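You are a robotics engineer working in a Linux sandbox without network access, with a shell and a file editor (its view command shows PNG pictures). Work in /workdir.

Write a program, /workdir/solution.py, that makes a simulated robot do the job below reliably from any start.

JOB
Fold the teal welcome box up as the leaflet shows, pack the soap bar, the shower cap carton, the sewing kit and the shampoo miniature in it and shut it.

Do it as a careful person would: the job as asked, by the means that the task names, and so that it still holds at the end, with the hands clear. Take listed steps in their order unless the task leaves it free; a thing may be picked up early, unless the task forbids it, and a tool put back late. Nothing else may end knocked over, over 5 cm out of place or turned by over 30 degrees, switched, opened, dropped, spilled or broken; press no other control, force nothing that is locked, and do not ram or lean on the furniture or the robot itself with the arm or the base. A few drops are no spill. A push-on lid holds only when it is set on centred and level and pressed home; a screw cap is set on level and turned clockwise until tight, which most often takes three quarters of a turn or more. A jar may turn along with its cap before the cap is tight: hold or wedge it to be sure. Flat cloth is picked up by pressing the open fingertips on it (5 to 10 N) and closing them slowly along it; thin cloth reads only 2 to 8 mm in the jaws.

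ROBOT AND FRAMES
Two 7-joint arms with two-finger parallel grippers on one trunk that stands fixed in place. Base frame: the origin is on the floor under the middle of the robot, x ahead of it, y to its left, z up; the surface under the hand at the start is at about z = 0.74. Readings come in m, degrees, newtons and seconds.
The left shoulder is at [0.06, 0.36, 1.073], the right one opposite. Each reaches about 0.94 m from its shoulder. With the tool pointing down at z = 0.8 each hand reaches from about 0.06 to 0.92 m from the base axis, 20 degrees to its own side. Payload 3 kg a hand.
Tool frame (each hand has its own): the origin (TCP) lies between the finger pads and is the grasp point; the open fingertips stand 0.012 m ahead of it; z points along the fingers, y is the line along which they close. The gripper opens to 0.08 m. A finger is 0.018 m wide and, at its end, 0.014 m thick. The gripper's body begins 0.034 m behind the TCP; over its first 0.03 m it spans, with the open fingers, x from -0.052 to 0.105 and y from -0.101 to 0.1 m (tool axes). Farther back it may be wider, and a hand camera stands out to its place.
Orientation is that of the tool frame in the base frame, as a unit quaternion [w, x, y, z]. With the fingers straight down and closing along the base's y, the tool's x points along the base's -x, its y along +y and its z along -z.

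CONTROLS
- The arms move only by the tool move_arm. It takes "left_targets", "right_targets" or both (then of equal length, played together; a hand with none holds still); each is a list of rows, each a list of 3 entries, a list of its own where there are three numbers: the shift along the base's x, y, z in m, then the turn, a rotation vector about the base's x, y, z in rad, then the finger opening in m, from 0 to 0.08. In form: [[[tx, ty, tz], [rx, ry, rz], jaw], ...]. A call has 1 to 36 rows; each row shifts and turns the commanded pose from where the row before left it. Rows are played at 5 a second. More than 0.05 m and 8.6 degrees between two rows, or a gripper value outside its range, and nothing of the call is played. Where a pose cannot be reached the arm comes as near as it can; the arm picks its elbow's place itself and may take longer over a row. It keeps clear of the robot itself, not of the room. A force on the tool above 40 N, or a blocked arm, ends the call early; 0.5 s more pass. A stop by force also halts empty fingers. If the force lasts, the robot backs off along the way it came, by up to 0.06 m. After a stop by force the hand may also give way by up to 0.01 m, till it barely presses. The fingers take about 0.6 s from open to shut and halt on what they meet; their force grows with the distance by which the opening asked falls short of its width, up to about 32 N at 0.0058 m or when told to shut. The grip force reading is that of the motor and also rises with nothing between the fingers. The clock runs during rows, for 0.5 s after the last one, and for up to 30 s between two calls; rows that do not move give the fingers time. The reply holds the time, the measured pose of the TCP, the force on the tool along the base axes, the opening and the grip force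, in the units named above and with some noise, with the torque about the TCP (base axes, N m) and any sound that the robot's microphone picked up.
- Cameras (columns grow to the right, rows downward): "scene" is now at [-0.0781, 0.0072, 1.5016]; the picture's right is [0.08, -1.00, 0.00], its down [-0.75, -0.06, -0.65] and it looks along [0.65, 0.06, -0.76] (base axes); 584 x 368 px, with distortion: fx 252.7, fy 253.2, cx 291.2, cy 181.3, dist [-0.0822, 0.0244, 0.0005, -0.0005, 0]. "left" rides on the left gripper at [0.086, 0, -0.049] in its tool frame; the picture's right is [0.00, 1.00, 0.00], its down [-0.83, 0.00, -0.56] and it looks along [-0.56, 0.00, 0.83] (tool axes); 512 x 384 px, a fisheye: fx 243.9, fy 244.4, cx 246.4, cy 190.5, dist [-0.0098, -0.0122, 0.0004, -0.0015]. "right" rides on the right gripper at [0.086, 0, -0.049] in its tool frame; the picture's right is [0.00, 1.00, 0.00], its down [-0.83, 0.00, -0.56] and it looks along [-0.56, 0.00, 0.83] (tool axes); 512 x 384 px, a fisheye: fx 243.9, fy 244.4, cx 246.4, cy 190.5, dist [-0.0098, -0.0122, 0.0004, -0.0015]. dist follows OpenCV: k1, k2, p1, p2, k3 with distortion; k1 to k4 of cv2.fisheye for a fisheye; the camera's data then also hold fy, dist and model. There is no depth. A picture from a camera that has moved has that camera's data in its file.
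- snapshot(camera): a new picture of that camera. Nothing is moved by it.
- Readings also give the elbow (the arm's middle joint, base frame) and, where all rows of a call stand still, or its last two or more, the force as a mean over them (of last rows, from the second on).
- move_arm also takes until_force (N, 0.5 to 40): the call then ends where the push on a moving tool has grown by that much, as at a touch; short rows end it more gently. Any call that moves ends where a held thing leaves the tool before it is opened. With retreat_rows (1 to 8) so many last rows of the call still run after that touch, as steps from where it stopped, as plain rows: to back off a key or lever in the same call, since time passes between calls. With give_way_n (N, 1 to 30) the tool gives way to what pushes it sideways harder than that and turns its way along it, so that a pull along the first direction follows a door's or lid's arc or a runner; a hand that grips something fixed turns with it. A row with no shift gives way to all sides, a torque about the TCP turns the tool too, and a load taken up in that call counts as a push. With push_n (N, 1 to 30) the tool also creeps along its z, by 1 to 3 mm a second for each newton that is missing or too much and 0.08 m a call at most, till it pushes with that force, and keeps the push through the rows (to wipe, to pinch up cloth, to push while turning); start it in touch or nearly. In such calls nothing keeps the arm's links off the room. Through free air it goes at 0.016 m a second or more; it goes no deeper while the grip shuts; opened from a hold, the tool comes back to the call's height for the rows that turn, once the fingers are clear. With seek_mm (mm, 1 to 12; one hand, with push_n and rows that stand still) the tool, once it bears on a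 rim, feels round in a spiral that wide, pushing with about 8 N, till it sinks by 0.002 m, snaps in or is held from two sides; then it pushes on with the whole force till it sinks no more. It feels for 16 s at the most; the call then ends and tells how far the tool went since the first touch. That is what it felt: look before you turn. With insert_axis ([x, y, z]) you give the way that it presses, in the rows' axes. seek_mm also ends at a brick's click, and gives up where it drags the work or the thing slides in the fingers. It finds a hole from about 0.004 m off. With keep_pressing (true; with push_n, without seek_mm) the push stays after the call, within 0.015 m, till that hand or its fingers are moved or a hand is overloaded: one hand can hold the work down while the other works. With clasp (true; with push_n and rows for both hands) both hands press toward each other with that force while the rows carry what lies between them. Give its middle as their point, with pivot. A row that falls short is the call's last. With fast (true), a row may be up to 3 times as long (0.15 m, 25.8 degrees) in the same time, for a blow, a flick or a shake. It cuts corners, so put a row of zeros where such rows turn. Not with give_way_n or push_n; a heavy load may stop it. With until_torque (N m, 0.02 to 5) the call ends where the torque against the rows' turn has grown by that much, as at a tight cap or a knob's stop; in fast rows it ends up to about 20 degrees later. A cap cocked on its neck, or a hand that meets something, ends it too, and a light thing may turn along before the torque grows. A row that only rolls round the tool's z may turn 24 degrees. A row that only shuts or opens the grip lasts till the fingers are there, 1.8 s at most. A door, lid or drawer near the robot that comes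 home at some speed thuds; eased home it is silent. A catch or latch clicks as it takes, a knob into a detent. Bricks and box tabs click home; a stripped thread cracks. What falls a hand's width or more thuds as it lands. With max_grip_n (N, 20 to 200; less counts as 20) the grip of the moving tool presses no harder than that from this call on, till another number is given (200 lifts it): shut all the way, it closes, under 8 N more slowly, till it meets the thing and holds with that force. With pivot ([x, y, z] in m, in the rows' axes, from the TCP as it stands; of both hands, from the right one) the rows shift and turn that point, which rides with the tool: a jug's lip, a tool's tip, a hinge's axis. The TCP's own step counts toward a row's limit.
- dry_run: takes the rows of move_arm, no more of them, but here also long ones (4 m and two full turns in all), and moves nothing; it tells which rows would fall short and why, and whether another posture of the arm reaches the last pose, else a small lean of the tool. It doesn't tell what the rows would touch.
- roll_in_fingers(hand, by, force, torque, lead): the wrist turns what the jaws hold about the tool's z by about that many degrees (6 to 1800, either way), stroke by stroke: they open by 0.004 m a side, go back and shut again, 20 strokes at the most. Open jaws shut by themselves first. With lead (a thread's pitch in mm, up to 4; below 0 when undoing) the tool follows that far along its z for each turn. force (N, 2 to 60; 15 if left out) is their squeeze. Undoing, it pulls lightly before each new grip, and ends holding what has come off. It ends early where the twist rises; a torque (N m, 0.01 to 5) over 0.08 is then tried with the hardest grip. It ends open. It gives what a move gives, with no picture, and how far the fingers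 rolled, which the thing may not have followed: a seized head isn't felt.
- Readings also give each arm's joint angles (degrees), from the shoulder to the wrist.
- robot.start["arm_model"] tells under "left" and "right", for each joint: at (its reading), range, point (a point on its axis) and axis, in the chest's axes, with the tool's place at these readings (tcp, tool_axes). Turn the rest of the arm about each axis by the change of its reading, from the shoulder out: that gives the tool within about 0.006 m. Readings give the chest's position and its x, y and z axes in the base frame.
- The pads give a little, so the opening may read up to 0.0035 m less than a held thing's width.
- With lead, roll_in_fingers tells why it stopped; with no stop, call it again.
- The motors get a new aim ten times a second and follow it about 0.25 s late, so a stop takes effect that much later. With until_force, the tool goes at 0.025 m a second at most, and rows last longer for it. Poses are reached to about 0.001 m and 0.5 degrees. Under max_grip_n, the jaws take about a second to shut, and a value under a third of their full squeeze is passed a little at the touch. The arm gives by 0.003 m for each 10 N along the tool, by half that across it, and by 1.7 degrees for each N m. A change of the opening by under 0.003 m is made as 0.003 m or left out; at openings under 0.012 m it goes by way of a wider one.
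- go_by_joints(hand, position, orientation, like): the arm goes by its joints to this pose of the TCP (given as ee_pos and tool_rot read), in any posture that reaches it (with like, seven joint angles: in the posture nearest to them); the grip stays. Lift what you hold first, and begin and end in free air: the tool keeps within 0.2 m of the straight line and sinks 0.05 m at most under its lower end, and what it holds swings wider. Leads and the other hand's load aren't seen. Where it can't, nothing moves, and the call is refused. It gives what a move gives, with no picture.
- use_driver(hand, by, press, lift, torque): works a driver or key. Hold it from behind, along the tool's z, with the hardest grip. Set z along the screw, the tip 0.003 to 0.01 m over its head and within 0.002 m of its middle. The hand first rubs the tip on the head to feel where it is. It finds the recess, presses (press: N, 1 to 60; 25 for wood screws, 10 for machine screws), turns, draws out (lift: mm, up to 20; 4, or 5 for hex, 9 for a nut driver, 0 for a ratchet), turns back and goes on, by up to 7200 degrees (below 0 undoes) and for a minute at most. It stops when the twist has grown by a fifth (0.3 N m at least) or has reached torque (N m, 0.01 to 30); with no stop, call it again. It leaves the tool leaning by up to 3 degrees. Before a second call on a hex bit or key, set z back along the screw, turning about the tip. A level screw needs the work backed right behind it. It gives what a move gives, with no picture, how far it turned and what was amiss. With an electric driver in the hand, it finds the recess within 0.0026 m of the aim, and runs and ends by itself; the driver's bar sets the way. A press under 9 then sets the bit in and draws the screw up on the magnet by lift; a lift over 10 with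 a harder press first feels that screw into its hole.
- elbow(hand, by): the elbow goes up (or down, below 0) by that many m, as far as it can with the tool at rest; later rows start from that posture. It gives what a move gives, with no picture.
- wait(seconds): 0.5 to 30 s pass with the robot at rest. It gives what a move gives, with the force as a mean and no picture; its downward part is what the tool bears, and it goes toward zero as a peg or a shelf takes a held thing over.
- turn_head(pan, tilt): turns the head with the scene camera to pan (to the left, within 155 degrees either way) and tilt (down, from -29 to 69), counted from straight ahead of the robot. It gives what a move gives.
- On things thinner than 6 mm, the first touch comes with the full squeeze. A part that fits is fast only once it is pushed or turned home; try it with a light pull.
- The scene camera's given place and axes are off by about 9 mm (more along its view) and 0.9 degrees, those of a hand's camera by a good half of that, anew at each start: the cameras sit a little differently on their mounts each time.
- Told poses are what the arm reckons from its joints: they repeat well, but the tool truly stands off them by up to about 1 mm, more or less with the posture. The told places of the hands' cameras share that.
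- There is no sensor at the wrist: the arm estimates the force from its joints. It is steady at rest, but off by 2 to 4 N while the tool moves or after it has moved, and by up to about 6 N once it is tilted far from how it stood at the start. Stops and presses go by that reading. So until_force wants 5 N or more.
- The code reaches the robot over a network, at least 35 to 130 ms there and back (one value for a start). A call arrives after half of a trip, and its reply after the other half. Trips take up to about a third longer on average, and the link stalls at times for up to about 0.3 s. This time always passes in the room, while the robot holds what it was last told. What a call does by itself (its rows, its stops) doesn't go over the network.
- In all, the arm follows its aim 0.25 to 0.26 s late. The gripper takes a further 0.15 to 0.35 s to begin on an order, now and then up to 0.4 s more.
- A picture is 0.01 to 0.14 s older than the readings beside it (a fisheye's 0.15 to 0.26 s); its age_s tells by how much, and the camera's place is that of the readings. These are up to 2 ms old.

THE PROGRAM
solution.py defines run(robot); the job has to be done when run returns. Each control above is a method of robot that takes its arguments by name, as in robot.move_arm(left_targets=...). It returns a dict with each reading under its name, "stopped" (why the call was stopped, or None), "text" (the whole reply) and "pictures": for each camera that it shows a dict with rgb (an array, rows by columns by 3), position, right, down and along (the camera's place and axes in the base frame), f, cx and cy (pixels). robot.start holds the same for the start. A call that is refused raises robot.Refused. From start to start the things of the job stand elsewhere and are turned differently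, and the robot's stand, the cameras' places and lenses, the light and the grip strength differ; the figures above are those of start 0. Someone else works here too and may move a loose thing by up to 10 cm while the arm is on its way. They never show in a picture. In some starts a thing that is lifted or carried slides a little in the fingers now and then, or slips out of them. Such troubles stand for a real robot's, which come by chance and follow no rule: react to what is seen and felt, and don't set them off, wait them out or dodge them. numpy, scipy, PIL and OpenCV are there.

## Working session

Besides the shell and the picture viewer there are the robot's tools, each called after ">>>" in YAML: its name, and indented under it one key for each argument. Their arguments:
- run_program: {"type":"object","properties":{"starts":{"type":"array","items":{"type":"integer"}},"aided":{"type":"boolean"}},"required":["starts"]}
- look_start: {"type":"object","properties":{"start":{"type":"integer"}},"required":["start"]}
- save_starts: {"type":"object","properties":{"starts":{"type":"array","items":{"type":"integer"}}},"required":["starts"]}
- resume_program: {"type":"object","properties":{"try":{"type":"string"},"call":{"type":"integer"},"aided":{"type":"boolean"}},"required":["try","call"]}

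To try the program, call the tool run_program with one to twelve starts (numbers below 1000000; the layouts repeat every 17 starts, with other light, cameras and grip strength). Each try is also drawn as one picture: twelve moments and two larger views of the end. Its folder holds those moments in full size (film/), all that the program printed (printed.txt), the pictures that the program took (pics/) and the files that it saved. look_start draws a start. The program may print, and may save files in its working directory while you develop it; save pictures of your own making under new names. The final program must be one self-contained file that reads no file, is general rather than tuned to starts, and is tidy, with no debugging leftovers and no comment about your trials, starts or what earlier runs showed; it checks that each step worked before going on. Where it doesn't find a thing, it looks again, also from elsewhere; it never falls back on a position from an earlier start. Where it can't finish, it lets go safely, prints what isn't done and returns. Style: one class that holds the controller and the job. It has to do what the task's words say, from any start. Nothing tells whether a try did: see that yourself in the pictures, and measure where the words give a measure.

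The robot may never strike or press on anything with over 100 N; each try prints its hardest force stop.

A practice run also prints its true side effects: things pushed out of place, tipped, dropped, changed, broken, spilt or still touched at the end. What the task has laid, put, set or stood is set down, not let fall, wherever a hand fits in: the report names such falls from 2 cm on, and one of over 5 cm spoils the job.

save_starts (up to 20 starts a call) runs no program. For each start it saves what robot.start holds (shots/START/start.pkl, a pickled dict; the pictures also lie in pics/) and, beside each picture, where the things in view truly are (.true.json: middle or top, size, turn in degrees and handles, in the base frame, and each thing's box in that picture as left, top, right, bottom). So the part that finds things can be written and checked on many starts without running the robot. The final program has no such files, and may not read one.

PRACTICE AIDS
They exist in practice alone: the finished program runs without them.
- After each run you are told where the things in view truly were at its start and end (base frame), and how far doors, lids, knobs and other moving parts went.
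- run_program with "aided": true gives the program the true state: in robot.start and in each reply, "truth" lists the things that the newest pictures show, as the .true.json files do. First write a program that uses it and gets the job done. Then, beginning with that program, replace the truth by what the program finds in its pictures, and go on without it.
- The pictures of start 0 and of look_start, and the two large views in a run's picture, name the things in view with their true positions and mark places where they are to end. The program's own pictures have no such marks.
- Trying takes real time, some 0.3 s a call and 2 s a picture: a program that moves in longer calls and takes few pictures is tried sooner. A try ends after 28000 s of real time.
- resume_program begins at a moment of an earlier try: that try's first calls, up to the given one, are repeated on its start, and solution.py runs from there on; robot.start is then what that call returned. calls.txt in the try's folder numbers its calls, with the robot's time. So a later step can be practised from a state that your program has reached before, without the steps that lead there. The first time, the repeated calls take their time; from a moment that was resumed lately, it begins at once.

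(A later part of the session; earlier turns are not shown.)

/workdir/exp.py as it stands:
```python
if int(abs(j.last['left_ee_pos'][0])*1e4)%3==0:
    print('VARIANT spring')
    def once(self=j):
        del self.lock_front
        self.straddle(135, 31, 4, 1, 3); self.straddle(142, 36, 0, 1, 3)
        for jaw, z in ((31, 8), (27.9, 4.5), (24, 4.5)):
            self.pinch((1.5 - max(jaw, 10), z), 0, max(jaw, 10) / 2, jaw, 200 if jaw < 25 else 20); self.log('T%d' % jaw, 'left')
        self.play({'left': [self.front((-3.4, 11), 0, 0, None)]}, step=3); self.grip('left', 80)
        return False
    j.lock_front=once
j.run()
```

```bash
cd /workdir; sed -n 900,1240p solution.py
```

```text
                self.log('Topen', h)
                self.play({h: [self.front((-3.4, 13), 0, 0, None)]}, step=3)
                self.grip(h, 0, max_grip_n=20)
                self.log('Tregrip', h)
                for z, lean in ((7, 0), (6, -4), (5, -8), (4, -12)):
                    if self.clicks < 2:
                        self.pinch((-3.4, z), lean, 0, 0)
                        self.log('push %d' % z, h)
        self.play({h: [self.front((-3.4, 11), 0, 0, 0)]}, step=3)
        self.grip(h, 80)

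    def take(self, name, item, across, size, margin):
        """Brings a hand's open fingers down round a thing; gives that hand and its pose over the box, or None if they land on something."""
        x, y, az = ITEMS[name][3]

        def grasp(z, jaw=None):
            return np.r_[item[:2], self.table + item[3] + z + TIP], rot('z', item[2] + across + flip) @ FLIP, jaw

        def inside(z):
            return self.at((*([x, y] - 19 * ray(az)), z), az, 0, across + spin)

        options = {}
        for h, flip, spin in itertools.product(HANDS, (0, 180), (90, -90)):
            turn = abs(wrap(self.box[2] + az + spin - item[2] - flip))
            options[h, flip, spin] = self.room(h, [grasp(6), inside(10)]) - turn / 30 + 15 * (h == 'left')
        h, flip, spin = max(options, key=options.get)
        self.park(OTHER[h])
        self.travel(h, grasp(50, size + 2 * margin), grasp(6), inside(10))
        before, item = item, self.spot(h, self.picture(h), name, item[:2])
        if item is None or np.linalg.norm(item[:2] - before[:2]) > 9 or abs(sin(item[2] - before[2])) > 0.3:
            raise RuntimeError('it is not where it was')
        item[2] = before[2] + wrap(2 * (item[2] - before[2])) / 2
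        self.follow(h, [grasp(50), grasp(24)])
        return (h, inside(58)) if self.play({h: [grasp(5.5)]}, step=3, until_force=10) else None

    def carry(self, name, item, others):
        """Takes a thing by its width, or by its length where others lie too near, and sets it down in the box short of its place."""
        length, width = ITEMS[name][:2]

        def leeway(across, size, margin):
            fingers = [(x, s * (size / 2 + margin + y)) for x in (-9, 0, 9) for y in (0, FINGER) for s in (1, -1)]
            fingers = placed(fingers, item[:3] + [0, 0, across])
            return min([2] + [(abs((fingers - pose[:2]) @ rot('z', pose[2])[:2, :2]) - np.divide(ITEMS[other][:2], 2)).max(1).min()
                              for other, pose in others.items()])

        grips = [(across, size, margin) for margin in (8, 3.5) for across, size in ((0, width), (90, length)) if not across or 'shampoo' not in name]
        for across, size, margin in sorted(grips, key=lambda grip: -leeway(*grip)):
            if taken := self.take(name, item, across, size, margin):
                break
        else:
            raise RuntimeError('the fingers found no room beside it')
        h, (end, R, _) = taken
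        self.grip(h, 0, max_grip_n=20)
        self.log('grasp %d %d' % (across, margin), h)
        way = end[:2] - item[:2]
        near = item[:2] + way * max(0, 1 - 170 / np.linalg.norm(way))
        level = self.table + TIP + max(38, item[3] + 17)
        try:
            for pose in (np.r_[item[:2], level], None, None), (np.r_[near, level], R, None), (np.r_[near, end[2]], R, None), (end, R, None):
                for tries_left in range(3, -1, -1):
                    if abs(self.width(h) - size) > 5 or not tries_left:
                        raise RuntimeError('it was missed or lost, or the hand was stopped')
                    if self.play({h: [pose]}, step=20):
                        break
        finally:
            self.seen[name] = self.pos(h)[:2]
            self.set_down(h)

    def set_down(self, h):
        """Lowers what the hand holds until it rests, lets go and lifts clear."""
        if self.width(h) > 8:
            for z, step in ((24, 5), (14, 2), (7.5, 1.5)):
                self.shift(h, [0, 0, min(0, self.table + TIP + z - self.p[h][2])], step=step, until_force=7)
            self.log('down', h)
            self.grip(h, min(self.width(h) + 8, 80))
        self.shift(h, [0, 0, 50], max_grip_n=200)

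    def push(self, name, back, aside):
        """Pushes a thing on to its place with the shut fingers; it lies back from that place and aside of it."""
        _, width, _, (x, y, az) = ITEMS[name]

        def track(spin):
            return [self.at((*([x, y] - (width / 2 + gap) * ray(az) - aside * ray(az + 90)), z), az, 0, spin, 0, 0)
                    for gap, z in ((back + 22, 30), (back + 22, 9), (13, 9), (19, 9), (19, 70))]

        h, spin = max(itertools.product(HANDS, (90, -90)), key=lambda way: min(self.room(way[0], track(way[1])), 12) + (way[0] == 'left'))
        poses = track(spin)
        self.park(OTHER[h])
        self.travel(h, *poses)
        self.follow(h, poses[1:2], step=4, until_force=10)
        self.follow(h, poses[2:], step=5)
        self.seen[name] = self.world(x, y, 0)[:2]

    def lid(self, t, r, above=0.):
        """The point at r along the lid and above its outer face, as y and z, when it has swung by t in all."""
        bend = max(min(t / 2, 10), t - 90)
        return [59.1, 1.5] + 40.9 * ray(t - bend) + r * ray(t) + above * ray(t - 90)

    def swing_lid(self):
        """The left hand holds the front while the right raises the lid by its flap and pushes it over. With the right's rear finger as a
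        stop behind the box, the left tucks the flap in; its spring then keeps the lid shut."""
        h = 'right'

        def clamp(t, flap, jaw=None):
            return self.at((0, *(self.lid(t, 108.4) + 12 * ray(t + flap))), 90, 90 - t - flap, spin, 0, jaw)

        def push(t):
            if t < 72:
                return self.at((0, *(self.lid(t, 109.9, 1.5) - 20 * ray(72))), 90, 37, spin, 40, 52)
            if t < 143:
                return self.at((0, *self.lid(t, np.interp(t, [72, 100, 143], [90, 85, 56]), 1.5)), 90, 37, spin, 40, 52)
            return self.at((0, *self.lid(t, 42, 1.5)), 90, 37, spin, 26, 52)

        def pivot(lean):
            return self.at((0, 61.6, 27), 90, lean, spin, -26, 52)

        def tuck(y, z):
            return self.at((0, y, z), -90, 45, 0, 8.7, 50)

        def path():
            return [clamp(0, 75, 40), clamp(65, 62), push(30), push(90), push(160), pivot(22)]

        rooms = {}
        for spin in (90, -90):
            rooms[spin] = self.room(h, path())
        spin = max(rooms, key=rooms.get)
        low, R, _ = push(30)
        low = low + rot('z', self.box[2]) @ [0, 25, 0]
        self.park(h)
        self.hold('left', (0, -56), -90, lean=45, jaw=50, force=20, z=45)
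        if self.angle['back wall'] + self.angle['lid'] < 28:
            self.travel(h, *path())
            self.grip(h, 0, max_grip_n=20)
            self.log('clamp', h)
            if not 1.2 < self.width(h) < 6:
                raise RuntimeError('the lid flap was missed')
            self.follow(h, [clamp(t, 75 - t / 5) for t in range(5, 66, 5)])
            self.wait(8)
            self.follow(h, [clamp(t, 62) for t in range(60, 29, -5)])
            self.grip(h, 52)
            self.shift(h, self.ori(h) @ [0, 0, -35])
        else:
            self.hover(h, (low, R, 52), *path()[2:])
        self.follow(h, [(low + [0, 0, 80], R, None), (low, R, None)])
        self.follow(h, [push(t) for t in (*range(30, 143, 4), 145, 148)])
        self.log('over')
        self.release('left', 0)
        self.follow('left', [tuck(-90, 75), tuck(-90, 100)])
        self.follow(h, [push(t) for t in (152, 156, 158)])
        self.follow('left', [tuck(-74, 95), tuck(-59, 79)], step=10)
        self.follow('left', [tuck(-56.5, 76), tuck(-48.5, 69.5), tuck(-42.7, 67.6), tuck(-38.5, 67.6)], step=2)
        self.log('tucked')
        self.play({h: [pivot(lean) for lean in (35, 33, 31, 29)], 'left': [tuck(-39, 64.6), tuck(-39.5, 62.6)]})
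        self.log('down')
        self.follow('left', [tuck(-50, 62.6)], step=2)
        self.follow('left', [tuck(-110, 115)])
        self.follow(h, [pivot(lean) for lean in (27, 25, 23)])
        self.log('lid', h)
        self.shift(h, rot('z', self.box[2]) @ [0, 5, 16], step=2)
        self.park(h)

    def let_go(self):
        """Opens the jaws a little where they hold something, then takes both hands up and away."""
        for h in HANDS:
            if self.squeeze(h) > 3 and self.width(h) > 1:
                self.grip(h, min(self.width(h) + 14, 80))
            self.release(h)
        for h in HANDS + HANDS:
            with contextlib.suppress(RuntimeError):
                self.park(h)

    # ---- the job

    def survey(self):
        for h in HANDS:
            self.park(h)
        for pan, tilt in ((None, None), (0, 45), (-25, 45), (25, 45)):
            if pan is not None:
                self.last = self.robot.turn_head(pan=pan, tilt=tilt)
            pic = self.picture('scene')
            self.box = pose = self.search([pic])
            if pose is not None:
                self.chart(pic, pose)
                self.locate('right')
                self.chart(pic, pose)
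                return
        raise RuntimeError('the box is not in sight')

    def raise_sides(self):
        def hindrance(h, side):
            s = SIGN[side]
            room = max(self.room(h, [self.at((x * s, 0, 3), 90 - 90 * s, lean, spin, 45) for x, lean in ((72, 4), (40, -8), (40, -33))])
                       for spin in (90, -90))
            return (self.crowding('edge', [(160 * s, 0)], self.box, 15) + self.crowding('things', [(170 * s, 0)], self.box, 20)
                    + self.crowding('tall', [(207 * s, 32), (207 * s, -32), (96 * s, 115), (96 * s, -115)], self.box, 40)
                    + 3 * max(0, 12 - room) + 8 * (h == 'left') - 10 * self.angle[side + ' side'] - s)

        todo = list(SIGN)
        while todo:
            h, side = min(itertools.product(HANDS, todo), key=lambda choice: hindrance(*choice))
            print('choice', h, side, {c: round(hindrance(*c)) for c in itertools.product(HANDS, todo)})
            s = SIGN[side]
            todo.remove(side)
            self.park(OTHER[h])
            if h == 'left':
                self.locate(h)
            self.set_panel(h, side + ' side', 91, (96.5 * s, 0), 90 - 90 * s, 41.2, push=4)
            self.park('left')
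            self.slide(s, self.workplace(-s * len(todo)))
        self.park('right')
        self.locate('left')
        self.park('left')

    def fold_ears(self):
        for h, end, t, angle, y, lean in (('right', 'back', 1, 122, -128, 15), ('left', 'front', -1, 124, 140, 30)):
            names = {'%s %s ear' % (side, end): s for side, s in SIGN.items()}
            for more in (0, 5, 10, None):
                todo = [name for name in names if self.angle[name] < (78 if t > 0 else 82)]
                if not todo:
                    break
                if more is None:
                    raise RuntimeError('the %s does not stay in' % todo[0])
                self.park(h)
                self.hold(OTHER[h], (0, y), -90 * t, lean)
                for name in todo:
                    self.fold_ear(h, names[name], t, angle + more)
                self.release(OTHER[h])
                self.park(OTHER[h])
                self.locate(h, *todo)

    def roll_front(self):
        """The front is first kinked at the wall's top, so that a pad gets under its edge, then raised, rolled over and locked."""
        self.front_spin = min((90, -90), key=lambda spin: cos(self.box[2] - 90 + spin))
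        for tries_left in range(9, -1, -1):
            if self.angle['front wall'] >= 15:
                break
            if not tries_left:
                raise RuntimeError('the front wall does not rise')
            kinked = 1.9 * self.angle['front wall'] + self.angle['wall top'] + 0.85 * self.angle['inner wall'] > 9.5
            self.hover('left', self.front((110, 130), 6, 0, 40))
            self.hold('right', (0, 35 if kinked else 140), 90, jaw=40 if kinked else 70)
            with reported('front wall'):
                self.break_front() if kinked else self.fold_panel('left', (0, -100.2), -90, 45.8, 0, 40, 8)
            self.release('right')
            self.park('right')
            self.locate('left', *['front wall'] * int(kinked), 'wall top')
        self.raise_front() if self.angle['wall top'] + self.angle['inner wall'] < 70 else self.catch_front()
        self.straddle(120, 28, 8, 1, 4)
        self.release('right')
        self.park('right')
        self.angle.update({name: 90 for name in NAMES if name.endswith('side')})
        self.lock_front()
        if self.clicks < 2:
            raise RuntimeError('the tabs did not click')
        self.angle.update({'front wall': 89.5, 'wall top': 80, 'inner wall': 99, 'left front ear': 90, 'right front ear': 90})
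        self.park('left')

    def raise_lid_rim(self):
        self.locate('right')
        for side, s in SIGN.items():
            self.set_panel('right', side + ' lid wing', 93, (92.5 * s, 165), 90 - 90 * s, 32.2)
        self.set_panel('right', 'lid flap', 55, (0, 208.4), 90, 31.6)
        self.park('right')

    def pack(self):
        for name, (_, _, _, (x, y, az)) in ITEMS.items():
            for tries_left in range(7, -1, -1):
                item, others = self.seek(name)
                lies = self.local(np.r_[item[:2], 0])
                back, aside, _ = rot('z', -az) @ ([x, y, 0] - lies)
                in_line = item[3] < 8 and abs(aside) < 14 and -15 < back < 32 and abs(cos(item[2] - self.box[2] - az)) < 0.45
                if in_line and back < 6 or tries_left < 3 and abs(lies[0]) < 80 and abs(lies[1]) < 42 and item[3] < 23:
                    break
                if not tries_left:
                    raise RuntimeError('the %s is not in the box' % name)
                with reported(name):
                    self.push(name, back, aside) if in_line else self.carry(name, item, others)
        self.park('right')
        self.locate('left')

    def shut(self):
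        for tries_left in range(3, -1, -1):
            if self.angle['back wall'] + self.angle['lid'] > 160:
                self.angle['lid flap'] = 86
                self.hold('left', (0, -59), -90, lean=0, force=12, z=45)
                self.log('pressed', 'left')
                self.release('left')
                self.locate('left', 'back wall', 'lid')
                if self.angle['back wall'] + self.angle['lid'] > 174:
                    return self.park('left')
            elif tries_left:
                self.swing_lid()
                self.locate('left', 'back wall', 'lid')
        raise RuntimeError('the lid does not stay shut')

    def run(self):
        """Does the steps in turn. After a trouble it lets go, looks at the panels that were in hand and takes the step up again."""
        steps = [('find the box', self.survey, None),
                 ('raise the sides', self.raise_sides, ['left side', 'right side']),
                 ('turn the ears in', self.fold_ears, []),
                 ('roll the front wall over', self.roll_front, ['front wall', 'wall top', 'inner wall']),
                 ("raise the lid's wings and flap", self.raise_lid_rim, []),
                 ('pack the four things', self.pack, []),
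                 ('shut the lid', self.shut, ['back wall', 'lid'])]
        for k, (title, step, panels) in enumerate(steps):
            self.log('== ' + title, 'left')
            for attempt in range(4):
                try:
                    if attempt and panels is not None:
                        self.locate('left', *panels)
                    step()
                    break
                except Exception as trouble:
                    print('Trouble while trying to %s: %s.' % (title, trouble))
                    self.note(trouble)
                    self.let_go()
            else:
                print('Not done: %s.' % ', '.join(title for title, _, _ in steps[k:]))
                return
        print('The box is folded, packed and shut.')

    def note(self, trouble=None):
        pass

    def log(self, *a):
        pass

    def posed(self, *a):
        pass


def run(robot):
    import sys
    sys.path.insert(0, '/workdir')
    import dev
    dev.main(Job, robot)
```

```bash
cd /workdir; echo 'j.run()' > exp.py; for s in 64 73 77; do echo "=== $s"; awk '/== roll/,0' runs/083_start$s/log.txt | cut -c1-190 | head -120; done
```

```text
=== 64
== roll the front wall over #277
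#319 L15 l 2 ok 590 5/0 519,-206,-160 [-0.8 -1.1  0. ] WT=10/5 IW=0/7 8 7 7 5 15 14 11 10 6 <<<
#352 L16 l 2 ok 580 5/0 519,-207,-160 [-0.8 -1.7  0.2] FW=32/30 WT=12/8 IW=0/9  
#365 up L [  0.  -48.   58.6] F[-1 -6  4] w12.2 g0 | lfe=91 rfe=91 FW=91 WT=38 IW=21 BW=3
#366 flat L [ -0.3 -40.4  46.1] F[-2 -3  6] w12.5 g0 | 
#367 pinch 86 L [ -0.  -50.7  45.4] F[-2  2  2] w42.6 g1 | 
#368 pinch 92 L [ -0.1 -50.2  40.8] F[-1  0  3] w45.8 g1 | 
#369 pinch 105 L [  0.  -46.3  33.9] F[-2  1  5] w39.8 g0 | 
#371 pinch 120 L [ -0.3 -44.4  27.2] F[-1  1  6] w36.9 g0 | FW=88 WT=97 IW=19 BW=-0
#377 pinch 135 L [ -0.6 -44.7  22.2] F[-1 -2  8] w31.7 g2 | 
#379 pinch 142 L [ -0.7 -44.4  16.2] F[-1 -1  4] w32.0 g3 | IW=42
#381 T31 L [ -0.5 -44.4   9.2] F[1 2 2] w31.5 g3 | rfe=90 IW=48
#383 T27 L [ -0.5 -46.4   5.8] F[ 0 -1  4] w26.5 g4 | IW=57
   ! #384 stopped in row 4 (left hand): the held thing left the tool; the commanded pose is now the measured one
#386 T24 L [  0.9 -48.7   5. ] F[-3  2  1] w24.2 g2 | WT=84 IW=74
Trouble while trying to roll the front wall over: the tabs did not click.
    RuntimeError('the tabs did not click') [('roll_front', 1153)]
#402 L17 l 2 ok 595 4/0 518,-201,-160 [-0.6 -2.3  0. ] FW=49/50 WT=47/58 IW=51/40  <<<
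#413 Tbeside L [  0.5 -63.6  32.1] F[-2  1  1] w80.1 g0 | lfe=87 rfe=87
#415 Tup L [  0.1 -27.1  47. ] F[-2 -5 -1] w80.1 g0 | lfe=89 rfe=89 FW=86 BW=4
#417 Tcaught L [  0.4 -43.1  33.8] F[-2 -1  0] w36.1 g1 | FW=88 WT=69 IW=46
#419 pinch 120 L [  0.4 -45.2  25.8] F[-2  0  4] w35.9 g0 | FW=84 WT=76 IW=51 BW=-0
#425 pinch 135 L [  0.1 -44.9  19.3] F[-2  2  2] w34.6 g1 | 
#427 pinch 142 L [  0.2 -45.3  13.7] F[-1  0  1] w33.3 g2 | FW=86 IW=67
#429 T31 L [  0.  -45.4   8.6] F[ 0 -1  1] w29.9 g2 | WT=79 IW=70
#431 T27 L [  0.1 -46.    4.8] F[ 0 -1  2] w26.8 g2 | FW=87 WT=82 IW=72
#433 T24 L [  0.  -48.2   3.9] F[-1  0  0] w24.2 g2 | WT=84 IW=74
#435 T20 L [  0.4 -50.4   3.9] F[-1  2  2] w19.0 g6 | WT=81 IW=85
#437 T16 L [  0.3 -51.8   4.8] F[2 0 1] w17.2 g7 | WT=77 IW=91
   ! #438 stopped in row 4 (left hand): the held thing left the tool; the commanded pose is now the measured one
#440 T12 L [  0.1 -54.3   4.5] F[-1  1  0] w12.2 g0 | FW=90 WT=71 IW=105
#442 T0 L [  0.  -55.6   4.6] F[-1  1 -1] w9.1 g34 | IW=110
#444 Topen L [  0.  -55.5   4.6] F[-2  1 -1] w15.9 g3 | WT=74 IW=97
#447 Tregrip L [ -0.  -55.9  13.5] F[-1  0 -1] w9.4 g21 | WT=72 IW=108
#448 push 7 L [ -0.  -56.1   7.1] F[0 1 1] w9.4 g21 | 
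#449 push 6 L [ -0.3 -55.6   6.6] F[-1  1  3] w9.4 g20 | 
#450 push 5 L [ -0.5 -54.9   7.2] F[0 1 3] w10.1 g21 | 
   ! #451 heard: click, click
#451 push 4 L [ -0.4 -54.4   7.5] F[-2  1  7] w11.2 g22 | 
== raise the lid's wings and flap #455
#461 L18 r 2 ok 564 6/0 520,-200,-159 [-0.1  0.2  0.4]   
#490 L19 r 2 ok 447 3/0 515,-201,-159 [-1.2 -1.2  0.6] lw=16/14 8 7 7 6 5 9 8 7 4 
#517 L20 r 2 ok 459 8/0 514,-201,-159 [-1.4 -0.8  0.6] lw=98/97 2 9 7 5 4 2 
The right lid wing: the edge slipped off the pad.
#544 L21 r 2 ok 536 10/0 517,-197,-159 [0.2 1.1 0.2] rw=8/9 9 8 7 6 5 16 14 12 0 
#572 L22 r 2 ok 530 10/0 520,-194,-159 [-1.9  1.4  0.5] rw=12/12 2 11 10 7 6 5 0 
#599 L23 r 2 ok 552 13/0 525,-194,-160 [-0.1  0.6  0.2] rw=98/97 1 9 8 6 3 2 
The lid flap: the edge slipped off the pad.
#622 L24 r 2 ok 593 3/1 520,-186,-160 [-2.  -0.   0.4] FLAP=2/1 9 8 7 6 0 
#651 L25 r 2 ok 588 3/1 518,-180,-160 [-2.3 -1.3  0.6] FLAP=15/14 9 7 6 7 5 12 11 9 8 
#678 L26 r 2 ok 589 13/1 512,-159,-160 [-2.2  0.4  0.5] FLAP=54/54 6 5 4 2 8 6 
== pack the four things #680
#683 L27 soap ba NONE  truth [664.  80. 752.]
#686 L28 soap ba  0.88 [665.  79.  50.   4.] local [-224. -173.] err [0.4 1.1] -2 z0 tilt 0
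#691 L29 soap ba  0.98 [662.  77.  52.   4.] local [-221. -173.] err [ 3.5 -0.1] 0 z0 tilt 0
#694 grasp 0 8 L [-220.5 -172.1    9. ] F[-1  0  0] w36.4 g19 | 
#701 down L [45.5  1.2  8.1] F[-2  0  1] w36.4 g20 | 
#707 L30 soap ba  0.92 [ 469. -173.  110.    4.] local [45. -1.] err [-0.2 -1.4] 0 z1 tilt 0
#707 L31 l 1 ok 338 16/0 513,-161,-161 [-0.9 -1.4  0.2]   
#717 L32 soap ba  0.89 [ 454. -179.  111.    4.] local [61. -3.] err [-0.   1.2] 2 z0 tilt 0
#717 L33 l 1 ok 322 12/0 514,-161,-161 [ 0.1 -0.9  0.1]   
#720 L34 shower   0.96 [601.   8.  41.   4.] local [-138. -131.] err [0.7 1.4] -1 z0 tilt 0
#725 L35 shower   0.98 [599.   8.  42.   4.] local [-136. -131.] err [2.9 0. ] 0 z0 tilt 0
#728 grasp 0 8 L [-135.9 -131.2    9.3] F[-2  0  1] w34.6 g18 | 
#735 down L [-45.4   0.8   8.2] F[-2  0  3] w34.8 g17 | 
#741 L36 shower   0.94 [ 557. -145.  108.    4.] local [-46.  -1.] err [ 0.8 -0.4] -0 z0 tilt 0
#741 L37 l 1 ok 194 3/0 513,-161,-161 [-0.6 -1.5  0.1]   
#751 L38 shower   0.93 [ 574. -139.  109.    4.] local [-65.  -1.] err [ 0.5 -0.2] -1 z0 tilt 0
#751 L39 l 1 ok 186 2/0 513,-161,-161 [-0.9 -1.6  0.2]   
#754 L40 sewing   0.93 [601. 134.  44.   4.] local [-182. -249.] err [1.  1.7] -1 z0 tilt 0
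#759 L41 sewing   0.98 [601. 136.  44.   4.] local [-182. -251.] err [-0.1  0.4] -0 z0 tilt 0
#762 grasp 0 8 L [-182.4 -251.1    9.4] F[-2  0  0] w35.4 g19 | 
#769 down L [-0.2  0.5  8.3] F[-1  2  3] w35.4 g19 | 
#775 L42 sewing   0.95 [ 512. -162.   18.    4.] local [2. 0.] err [1.7 0.3] -2 z1 tilt 0
#775 L43 l 1 ok 232 5/0 513,-161,-161 [-0.7 -0.9  0.1]   
#785 L44 sewing   0.96 [ 506. -143.   20.    4.] local [  1. -19.] err [ 1.4 -0. ] 0 z1 tilt 0
#785 L45 l 1 ok 231 5/0 513,-161,-161 [-0.8 -0.9  0.1]   
#788 L46 shampoo NONE  truth [539.  68. 752.]
#791 L47 shampoo  0.77 [542.  69.  55.   4.] local [-103. -207.] err [-2.3  2.1] 2 z0 tilt 0
#796 L48 shampoo  0.91 [539.  69.  54.   4.] local [-101. -208.] err [-1.  -0.2] 1 z0 tilt 0
#799 grasp 0 8 L [-100.8 -208.4    8.6] F[0 2 0] w31.5 g20 | 
#806 down L [ 0.1 40.3  7.5] F[ 0  1 -1] w31.5 g20 | 
#812 L49 shampoo  0.91 [ 530. -198.   19.    4.] local [-4. 41.] err [-5.5  0.3] 0 z1 tilt 0
#812 L50 l 1 ok 236 5/0 513,-160,-161 [-1.1 -0.8  0.2] lfe=81/90  
#822 L51 shampoo  0.91 [ 523. -178.   20.    4.] local [-3. 20.] err [-4.9 -0.4] 1 z1 tilt 0
#822 L52 l 1 ok 235 5/0 512,-160,-161 [-1.6 -0.7  0.2] lfe=79/90  
#828 L53 l 2 ok 580 7/0 512,-161,-161 [-2.2 -1.8  0.1] lfe=77/90  
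== shut the lid #828
   posture #830 ['swing_lid', 'hold'] left [  37.   28.   13.  115.  113.   12. -134.] room 6 [  38.   28.   12.  115.  114.   12. -134.]
#839 clamp R [  0.2 211.5  16.6] F[ 1 -1  7] w2.6 g22 | 
#847 over L [ -0.2 -49.   50.3] F[-2  1 15] w49.9 g1 R [ 0.2 44.5 51.7] F[1 0 6] w52.8 g1 | lbe=90 rbe=90 WT=82 IW=97 BW=91 LID=55
#854 tucked L [ -0.2 -47.4  60.8] F[-3 -6  4] w49.9 g0 R [ 0.2 43.6 44.6] F[1 5 4] w52.8 g2 | BW=84 LID=74 FLAP=97
#855 down L [ -0.4 -48.7  56.4] F[-1 -5  2] w49.9 g0 R [-0.5 42.  41.5] F[2 7 5] w52.8 g1 | 
#859 lid R [-0.3 38.4 39.1] F[0 2 4] w52.5 g0 | BW=86 LID=87 FLAP=90
#870 L54 l 2 ok 420 6/0 512,-160,-160 [-2.4 -0.9  0. ] lfe=77/90 BW=87/86 LID=101/87 FLAP=59/90  <<<
#876 pressed L [  0.1 -50.   44.4] F[-2 -1 11] w69.7 g0 | LID=93 lw=95 rw=96 FLAP=85
#885 L55 l 2 ok 439 7/0 514,-162,-160 [-0.7 -1.4  0. ] lfe=79/90 BW=89/87 LID=92/93  
The box is folded, packed and shut.
end #887 1549.4 real 2170
=== 73
== roll the front wall over #323
#365 L17 l 2 ok 627 4/0 532,-194,-158 [ 2.3 -0.1  1.3] WT=5/8 9 8 7 6 5 13 11 9 6 
#408 L18 l 2 ok 625 4/0 532,-196,-158 [ 2.1 -1.   1.3] WT=12/14 9 8 6 5 13 10 8 4 12 
#441 L19 l 2 ok 605 5/0 532,-196,-158 [ 1.9 -1.2  1.3] FW=30/30 WT=16/16  
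#454 up L [  0.9 -48.7  58.9] F[-1 -8  1] w12.2 g0 | RS=88 lfe=91 rfe=90 FW=91 WT=47 IW=11 BW=3
#455 flat L [ -0.1 -40.4  45.8] F[ 0 -3  5] w12.4 g0 | 
#456 pinch 86 L [ -0.3 -51.3  46.4] F[-3  2  3] w42.4 g1 | 
#457 pinch 92 L [ -0.1 -50.3  41.2] F[-2  0  3] w45.6 g1 | 
#458 pinch 105 L [ -0.2 -46.6  34.5] F[-2 -2  4] w39.7 g0 | 
#460 pinch 120 L [ -0.3 -45.1  29.7] F[ 0 -3  9] w36.7 g1 | FW=88 WT=98 IW=15 BW=-0
#466 pinch 135 L [ -0.5 -44.7  22.9] F[-1 -2  9] w33.6 g2 | 
#468 pinch 142 L [ -0.7 -44.6  17. ] F[-1 -2  7] w33.6 g3 | RS=91 FW=91 IW=36
   ! #469 stopped in row 3 (left hand): the held thing left the tool; the commanded pose is now the measured one
#471 T31 L [ -0.5 -44.6  11. ] F[-1 -1  6] w30.4 g2 | IW=47
   ! #472 stopped in row 4 (left hand): the held thing left the tool; the commanded pose is now the measured one
#474 T27 L [ -0.5 -46.7   5.7] F[-2  1  3] w27.1 g3 | IW=55
   ! #475 stopped in row 4 (left hand): the held thing left the tool; the commanded pose is now the measured one
#477 T24 L [ -0.2 -48.4   4.4] F[-1  0 -1] w23.5 g2 | FW=88 WT=83 IW=76
Trouble while trying to roll the front wall over: the tabs did not click.
    RuntimeError('the tabs did not click') [('roll_front', 1153)]
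#493 L20 l 2 ok 602 4/0 531,-190,-157 [ 2.8 -3.   1.3] FW=50/52 WT=47/58 IW=56/42  <<<
#504 Tbeside L [ -0.  -62.7  32.5] F[0 0 0] w80.0 g0 | lfe=88 rfe=88
#506 Tup L [  0.3 -27.5  47.2] F[  1 -10   0] w80.0 g0 | lfe=90 rfe=90 FW=90 BW=5
#508 Tcaught L [  0.3 -43.3  33.7] F[ 1 -5 -1] w37.4 g2 | FW=86 WT=70 IW=49
#510 pinch 120 L [  0.5 -45.4  25.8] F[ 0 -2  0] w37.2 g1 | FW=83 WT=75 IW=53 BW=-0
#516 pinch 135 L [ -0.  -45.5  18.9] F[-1 -1  0] w33.6 g0 | 
#518 pinch 142 L [  0.  -45.4  13.1] F[-1 -1  1] w33.6 g0 | lfe=88 rfe=88 FW=52 WT=58 IW=42
#520 T31 L [  0.2 -45.1   7.7] F[-1 -2  1] w30.4 g0 | FW=49 WT=64 IW=47
#522 T27 L [ -0.  -46.3   3.9] F[-1  0  1] w27.5 g0 | FW=45 WT=67 IW=50
#524 T24 L [  0.5 -48.5   4.5] F[-1  0  1] w24.6 g0 | 
#526 T20 L [  0.3 -50.3   4.1] F[-2 -1  3] w21.4 g9 | WT=65 IW=52
#528 T16 L [  0.1 -52.7   4.9] F[-1 -2  3] w19.9 g22 | WT=49 IW=67
#530 T12 L [  0.  -53.9   4.9] F[-2  0  3] w19.1 g34 | FW=48 WT=40 IW=76
#532 T0 L [  0.2 -55.1   5. ] F[-2 -1  5] w19.1 g34 | 
#534 Tjam 5 L [  0.  -53.5   4.6] F[-3 -1  1] w18.9 g33 | FW=43 WT=36 IW=79
#536 Tjam 10 L [  0.5 -53.3   4.8] F[-3 -1  1] w18.9 g32 | FW=38 WT=34 IW=80
#538 Tjam 0 L [ -0.2 -53.4   5.5] F[-1  0 -1] w18.9 g32 | FW=48
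#540 Tjam -6 L [ -0.1 -52.5   6.5] F[ 0 -1  1] w18.7 g32 | FW=54
#542 Tjam 6 L [  0.3 -53.3   4.9] F[ 1 -2 -1] w18.7 g32 | FW=43 WT=33 IW=82
#544 Tjam 12 L [  0.5 -53.    5.1] F[ 1 -2 -1] w18.7 g32 | FW=37
#546 Tjam 0 L [ -0.  -53.2   5.6] F[-1 -2  1] w18.7 g32 | FW=48
Trouble while trying to roll the front wall over: the tabs did not click.
    RuntimeError('the tabs did not click') [('roll_front', 1153)]
#562 L21 l 2 ok 591 3/0 541,-204,-156 [ 3.3 -0.7  1.3] FW=46/46 WT=45/55 IW=55/45  <<<
#574 Tbeside L [  1.1 -65.5  33. ] F[ 0 -2 -2] w80.0 g0 | 
#576 Tup L [  0.8 -27.5  46.9] F[ 0 -8 -1] w80.0 g1 | rfe=89 FW=86 BW=4
   ! #577 stopped in row 3 (right hand): the force on the tool passed its limit at 40 N (the readings are from after the
Trouble while trying to roll the front wall over: the left hand was stopped.
    RuntimeError('the left hand was stopped') [('roll_front', 1146), ('catch_front', 866), ('follow', 234)]
   ! #580 stopped in row 1 (left hand): the held thing left the tool; the commanded pose is now the measured one
#593 L22 l 2 ok 508 5/1 545,-221,-155 [ 2.2 -1.6  1.1] FW=29/31 WT=68/46 IW=22/45  <<<
#604 Tbeside L [ -0.1 -72.5  31.8] F[ 0 -1  0] w80.0 g0 | rfe=87 BW=6
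#606 Tup L [  0.8 -26.6  46.6] F[ 0 -6 -2] w80.0 g0 | FW=45 WT=51 BW=12
#608 Tcaught L [ -0.3 -44.1  33. ] F[-2 -4  0] w38.9 g1 | FW=39 WT=62
#610 pinch 120 L [ -0.1 -46.1  25.4] F[-2 -4  0] w36.1 g2 | FW=52
#616 pinch 135 L [  0.7 -45.6  18.4] F[ 1 -1 -1] w32.8 g0 | 
#618 pinch 142 L [  1.  -45.5  13. ] F[ 1 -1  0] w32.8 g0 | FW=42 IW=49 BW=8
#620 T31 L [  0.8 -45.2   7.5] F[0 1 0] w32.8 g0 | 
#622 T27 L [  0.3 -47.2   4.1] F[0 1 2] w27.7 g0 | FW=39 WT=66 IW=52
#624 T24 L [  0.6 -48.4   3.6] F[-1  1  1] w23.7 g0 | FW=44 WT=61 IW=57
#626 T20 L [  0.3 -50.6   4. ] F[-2  1  2] w21.0 g7 | FW=45
#628 T16 L [  0.1 -52.5   4.8] F[-2  0  3] w19.9 g20 | WT=47 IW=69
#630 T12 L [  0.5 -53.8   5.2] F[-2  3  3] w18.9 g34 | FW=48 WT=37 IW=78
#632 T0 L [  0.3 -55.4   5.3] F[-1  2  2] w18.9 g34 | 
#634 Tjam 5 L [ -0.  -53.4   4.9] F[-1 -1 -1] w18.9 g33 | FW=43 WT=34 IW=81
#636 Tjam 10 L [ -0.1 -53.3   4.7] F[-2  0 -1] w18.7 g33 | FW=38
#638 Tjam 0 L [  0.1 -53.2   5.4] F[-1 -2  2] w18.7 g33 | FW=48
#640 Tjam -6 L [  0.4 -52.8   6.8] F[ 0 -2  2] w18.7 g33 | FW=54
#642 Tjam 6 L [  0.4 -53.6   4.7] F[ 0  0 -2] w18.7 g32 | FW=42
#644 Tjam 12 L [  0.3 -53.1   5.3] F[ 0 -2  0] w18.7 g33 | FW=36 WT=32 IW=82
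#646 Tjam 0 L [ -0.  -53.1   5.7] F[0 0 0] w18.7 g33 | FW=48
Trouble while trying to roll the front wall over: the tabs did not click.
    RuntimeError('the tabs did not click') [('roll_front', 1153)]
Not done: roll the front wall over, raise the lid's wings and flap, pack the four things, shut the lid.
end #656 1183.2 real 1686
=== 77
== roll the front wall over #291
#333 L15 l 2 ok 621 4/0 540,-191,200 [-0.5 -0.2 -0.4] WT=7/8 7 7 7 5 9 8 7 6 10 
#377 L16 l 2 ok 617 4/0 540,-191,200 [-0.6 -0.9 -0.5] WT=13/15 11 10 9 9 7 6 4 7 6 
#410 L17 l 2 ok 617 4/0 541,-192,200 [-0.3 -1.1 -0.5] FW=29/29 WT=18/17  
#423 up L [  1.2 -48.1  59. ] F[ 1 -5  2] w12.1 g0 | LS=86 RS=88 lfe=92 rfe=91 FW=91 WT=47 IW=11 BW=3
#424 flat L [  0.8 -40.8  46. ] F[ 1 -5  9] w12.5 g0 | 
#425 pinch 86 L [  0.9 -50.3  46.3] F[0 1 3] w42.5 g1 | 
#426 pinch 92 L [  1.2 -50.1  39.7] F[0 1 4] w45.6 g0 | 
#427 pinch 105 L [  1.  -46.2  34.3] F[0 1 4] w40.2 g0 | 
#429 pinch 120 L [  0.9 -44.6  29.1] F[0 0 6] w37.1 g0 | LS=90 RS=92 rfe=94 FW=88 WT=98 IW=16 BW=-0
   ! #435 stopped in row 6 (left hand): the held thing left the tool; the commanded pose is now the measured one
   ! #436 stopped in row 4 (left hand): the held thing left the tool; the commanded pose is now the measured one
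#437 pinch 135 L [ -0.  -45.4  19.3] F[0 1 3] w33.9 g0 | 
#439 pinch 142 L [ -0.6 -45.7  14.1] F[0 3 3] w33.1 g0 | lfe=90 rfe=90 IW=47
#441 T31 L [ -0.5 -46.3   8.3] F[0 0 3] w31.6 g2 | IW=48
#443 T27 L [  0.  -47.8   4.5] F[ 1 -1  5] w26.9 g4 | IW=56
#445 T24 L [ -0.  -49.4   3.3] F[1 0 2] w25.0 g4 | IW=59
Trouble while trying to roll the front wall over: the tabs did not click.
    RuntimeError('the tabs did not click') [('roll_front', 1153)]
#461 L18 l 2 ok 661 3/0 539,-182,199 [ 0.3 -2.4 -0.6] FW=49/51 WT=47/58 IW=46/31  <<<
#473 Tbeside L [ -0.5 -63.8  32.5] F[0 1 0] w80.0 g0 | lfe=87
#475 Tup L [ -0.1 -28.   47.2] F[ 1 -4  0] w80.0 g0 | lfe=89 FW=86 BW=4
   ! #476 stopped in row 10 (left hand): the held thing left the tool; the commanded pose is now the measured one
Trouble while trying to roll the front wall over: the left hand was stopped.
    RuntimeError('the left hand was stopped') [('roll_front', 1146), ('catch_front', 866), ('follow', 234)]
#492 L19 l 2 ok 533 4/0 545,-197,199 [ 0.5 -2.2 -0.2] FW=50/51 WT=58/58 IW=30/31  
#503 Tbeside L [  0.2 -63.2  32.9] F[0 1 0] w80.0 g0 | lfe=87 BW=-0
#505 Tup L [  0.2 -28.1  47.3] F[ 1 -5  1] w80.0 g0 | lfe=89 FW=86 BW=3
   ! #506 stopped in row 16 (left hand): the held thing left the tool; the commanded pose is now the measured one
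Trouble while trying to roll the front wall over: the left hand was stopped.
    RuntimeError('the left hand was stopped') [('roll_front', 1146), ('catch_front', 866), ('follow', 234)]
#522 L20 l 2 ok 545 4/0 548,-207,199 [ 0.  -4.4 -0.4] FW=47/51 WT=62/58 IW=28/31  <<<
#533 Tbeside L [  0.2 -64.7  32.9] F[0 1 1] w80.0 g0 | lfe=87 BW=-0
#535 Tup L [ -0.2 -28.   47.4] F[ 1 -5  1] w80.0 g0 | lfe=90 FW=91 BW=4
   ! #536 stopped in row 15 (left hand): the held thing left the tool; the commanded pose is now the measured one
Trouble while trying to roll the front wall over: the left hand was stopped.
    RuntimeError('the left hand was stopped') [('roll_front', 1146), ('catch_front', 866), ('follow', 234)]
Not done: roll the front wall over, raise the lid's wings and flap, pack the four things, shut the lid.
end #546 1047.7 real 1452
```

```bash
cd /workdir; awk '/== pack/,0' runs/083_start75/log.txt | cut -c1-200; ls runs/083_start75 runs/083_start75/film
```

```text
== pack the four things #666
#669 L27 soap ba  0.93 [577. 158. 128.   4.] local [-159. -328.] err [-2.   0.5] 2 z0 tilt 0
#674 L28 soap ba  0.90 [579. 155. 128.   4.] local [-160. -324.] err [1.7 0.5] 2 z0 tilt 0
#677 grasp 0 8 L [-160.1 -323.4    8.7] F[0 0 2] w36.5 g18 | 
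#684 down L [44.3  0.9  7.6] F[1 1 3] w36.5 g18 | 
#690 L29 soap ba  0.92 [ 515. -222.  116.    4.] local [44. -0.] err [1.5 0.7] 4 z0 tilt 0
#690 L30 l 1 ok 295 16/0 558,-205,205 [1.2 0.1 2. ]   
#700 L31 soap ba  0.89 [ 501. -230.  120.    4.] local [62. -1.] err [1.2 2.1] 4 z0 tilt 0
#700 L32 l 1 ok 343 13/0 558,-204,204 [1.1 1.1 1.8] lfe=80/90  
#703 L33 shower   0.98 [630.  77. 118.   4.] local [-182. -226.] err [0.5 2.2] 2 z0 tilt 0
#708 L34 shower   0.97 [630.  74. 118.   4.] local [-181. -224.] err [2.2 0.9] 2 z0 tilt 0
#711 grasp 0 8 L [-180.8 -222.9    9.1] F[0 0 3] w35.0 g17 | 
#718 down L [-45.3   1.7   8.4] F[0 0 3] w34.8 g18 | 
#724 L35 shower   0.96 [ 600. -185.  116.    4.] local [-46.  -0.] err [1.5 1.7] 2 z0 tilt 0
#724 L36 l 1 ok 212 2/0 560,-208,204 [ 2.5 -2.4  1.8] lfe=79/90  
#734 L37 shower   0.95 [ 616. -177.  116.    4.] local [-64.  -5.] err [1.3 0.9] 2 z0 tilt 0
#734 L38 l 1 ok 199 3/0 560,-208,204 [ 2.5 -2.9  1.6] lfe=79/90  
#737 L39 sewing   0.95 [508. 112. 120.   4.] local [ -85. -313.] err [-0.1  1.2] 1 z0 tilt 0
#742 L40 sewing   0.97 [508. 110. 120.   4.] local [ -84. -311.] err [1.7 0. ] 2 z0 tilt 0
#745 grasp 0 8 L [ -85.  -310.1    9. ] F[-1 -1  3] w35.5 g18 | 
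#752 down L [-0.3 -0.4  8. ] F[0 0 4] w35.5 g18 | 
#758 L41 sewing   0.93 [ 558. -211.   24.    4.] local [2. 1.] err [ 1.2 -2.2] 0 z1 tilt 0
#758 L42 l 1 ok 245 5/0 559,-206,204 [ 1.8 -1.1  1.8] lfe=79/90  
#768 L43 sewing   0.94 [ 549. -192.   25.    4.] local [  3. -17.] err [ 1.2 -1.9] 1 z1 tilt 0
#768 L44 l 1 ok 239 5/0 560,-206,204 [ 2.5 -0.7  1.7] lfe=80/90  
#771 L45 shampoo  0.83 [554.  37. 132.   4.] local [ -95. -223.] err [-4.3  2.2] 4 z0 tilt 0
#776 L46 shampoo  0.90 [549.  40. 130.   4.] local [ -92. -228.] err [-9.8 -0.2] 2 z0 tilt 0
#779 grasp 0 8 L [ -91.8 -227.6    8.7] F[0 0 3] w31.5 g19 | 
#786 down L [-1.1 40.4  7.8] F[1 1 3] w31.5 g18 | 
#792 L47 shampoo  0.91 [ 582. -242.   24.    4.] local [-6. 42.] err [-3.1 -1.9] 2 z1 tilt 0
#792 L48 l 1 ok 227 3/0 559,-206,204 [ 1.5 -1.   1.8] lfe=78/90  
#806 L49 shampoo  0.93 [ 569. -224.   34.    4.] local [-2. 21.] err [-5.6 -1.4] 2 z1 tilt 0
#806 L50 l 1 ok 235 4/0 558,-206,204 [ 1.  -1.2  1.6] lfe=78/90  
#812 L51 l 2 ok 604 6/0 559,-206,204 [ 2.2 -0.8  1.7] lfe=77/90  
== shut the lid #812
#825 clamp R [ -0.1 210.5  12.8] F[-1 -1  1] w3.0 g18 | 
#833 over L [  0.5 -50.8  40.2] F[0 0 0] w49.5 g0 R [-0.1 44.8 50.7] F[-1  0  2] w51.7 g0 | WT=92 IW=87
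#840 tucked L [ -0.9 -44.4  60.5] F[ 1 -2  0] w49.5 g0 R [-0.1 41.5 44.2] F[-1  2  1] w51.7 g0 | 
#841 down L [ -1.  -44.4  55.5] F[ 2 -1  0] w49.5 g0 R [-0.8 37.9 40. ] F[0 1 0] w51.7 g0 | 
#845 lid R [-1.3 37.3 37.4] F[0 0 0] w51.7 g0 | 
#856 L52 l 2 ok 594 4/0 545,-195,206 [ 1.6 -1.9  1.7] lfe=77/90 WT=80/92 IW=99/87 BW=-2/0 LID=3/0  
#869 clamp R [ -0.3 208.8  12.4] F[-2 -2  2] w3.0 g19 | 
#877 over L [  0.8 -48.1  35.8] F[ 1  0 -2] w49.5 g0 R [ 0.2 44.9 50.5] F[-1  1  0] w51.7 g0 | BW=3 LID=4
#884 tucked L [ -0.2 -44.3  60.5] F[ 2 -2  0] w49.5 g0 R [-0.2 41.7 44.1] F[2 1 1] w51.7 g0 | 
#885 down L [  0.1 -45.7  55.4] F[2 0 1] w49.5 g0 R [ 0.  39.  39.3] F[0 0 1] w51.7 g0 | 
#889 lid R [-0.  37.8 37.3] F[0 1 0] w51.7 g0 | 
#900 L53 l 2 ok 603 4/0 529,-173,208 [-0.  -1.3  1.6] lfe=77/90 WT=80/92 IW=99/86 BW=2/3 LID=5/4  
   posture #902 ['swing_lid', 'hold'] left [ 18.  37.  28. 127.  -7. -23. -20.] room 5 [ 18.  37.  28. 127.  -7. -22. -20.]
#913 clamp R [ -0.4 207.2  12.1] F[ 0 -5  0] w3.0 g19 | 
#921 over L [  0.7 -49.3  38.4] F[1 0 0] w49.5 g0 R [ 0.1 45.3 50. ] F[0 1 1] w52.0 g0 | WT=93 IW=86
#928 tucked L [  0.4 -45.1  61.7] F[ 1 -3  0] w49.5 g0 R [-0.2 41.6 44.3] F[1 1 0] w52.0 g0 | 
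#929 down L [  0.4 -45.2  56.4] F[1 0 2] w49.5 g0 R [ 0.1 38.9 39.6] F[-1  1  1] w52.0 g0 | 
#933 lid R [-0.3 38.  37.8] F[0 1 0] w52.0 g0 | 
#944 L54 l 2 ok 614 4/0 509,-149,211 [-1.1 -1.   2. ] lfe=77/90 WT=80/93 IW=99/86 BW=0/3 LID=8/4  
Trouble while trying to shut the lid: the lid does not stay shut.
    RuntimeError('the lid does not stay shut') [('shut', 1193)]
   ! #946 left hand out of reach, approached as far as the arm can: row 3 (row 3: the arm is stretched; short by 0.027 m
#958 L55 l 2 ok 561 5/0 511,-149,211 [ 0.8 -1.5  1.9] lfe=77/90 WT=80/93 IW=99/86 BW=1/3 LID=6/4  
   posture #960 ['swing_lid', 'hold'] left [ 28.  32.  15. 133. -15. -28.  -5.] room -0 [ 26.  32.  17. 133. -13. -28.  -7.]
   ! #963 left hand out of reach, approached as far as the arm can: row 5 (row 5: joint 6 at its end (1 is at the should
   ! #966 left hand out of reach, approached as far as the arm can: row 3 (row 3: joint 6 at its end (1 is at the should
#974 clamp R [ -0.2 207.7  12.6] F[ 0 -7  1] w3.0 g19 | 
#982 over L [ -0.2 -49.2  39.9] F[ 1 -1  0] w49.5 g0 R [ 0.3 44.6 50.2] F[-1  1  1] w52.2 g0 | 
   ! #985 left hand out of reach, approached as far as the arm can: row 1 (row 1: joint 6 at its end (1 is at the should
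Trouble while trying to shut the lid: the left hand was stopped.
    RuntimeError('the left hand was stopped') [('shut', 1191), ('swing_lid', 1047), ('follow', 234)]
#1001 L56 l 2 ok 614 4/0 489,-126,213 [-1.5 -0.8  1.6] lfe=78/90 WT=80/94 IW=99/85 BW=2/3 LID=6/5  
   posture #1003 ['swing_lid', 'hold'] left [ 38.  29.   5. 139. -17. -32.   2.] room -6 [ 37.  28.   6. 139. -16. -32.   1.]
   ! #1005 left hand out of reach, approached as far as the arm can: row 2 (row 2: joint 6 at its end (1 is at the should
Trouble while trying to shut the lid: the left hand was stopped.
    RuntimeError('the left hand was stopped') [('shut', 1191), ('swing_lid', 1029), ('hold', 626), ('travel', 317), ('follow', 234)]
#1020 L57 l 2 ok 578 5/0 491,-127,213 [ 0.7 -1.1  1.5] lfe=77/90 WT=80/94 IW=99/85 BW=1/3 LID=7/5  
   posture #1022 ['swing_lid', 'hold'] left [ 38.  29.   4. 139. -18. -32.   3.] room -5 [ 36.  29.   7. 139. -16. -32.   1.]
   ! #1024 left hand out of reach, approached as far as the arm can: row 2 (row 2: joint 6 at its end (1 is at the should
Trouble while trying to shut the lid: the left hand was stopped.
    RuntimeError('the left hand was stopped') [('shut', 1191), ('swing_lid', 1029), ('hold', 626), ('travel', 317), ('follow', 234)]
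Not done: shut the lid.
end #1033 1923.5 real 2655
runs/083_start75:
calls.txt
film
film.png
log.txt
looks.pkl
pics
printed.txt
solution.py

runs/083_start75/film:
00_0s.png
01_94s.png
02_205s.png
03_500s.png
04_774s.png
05_865s.png
06_924s.png
07_1333s.png
08_1553s.png
09_1651s.png
10_1738s.png
11_1924s.png
```

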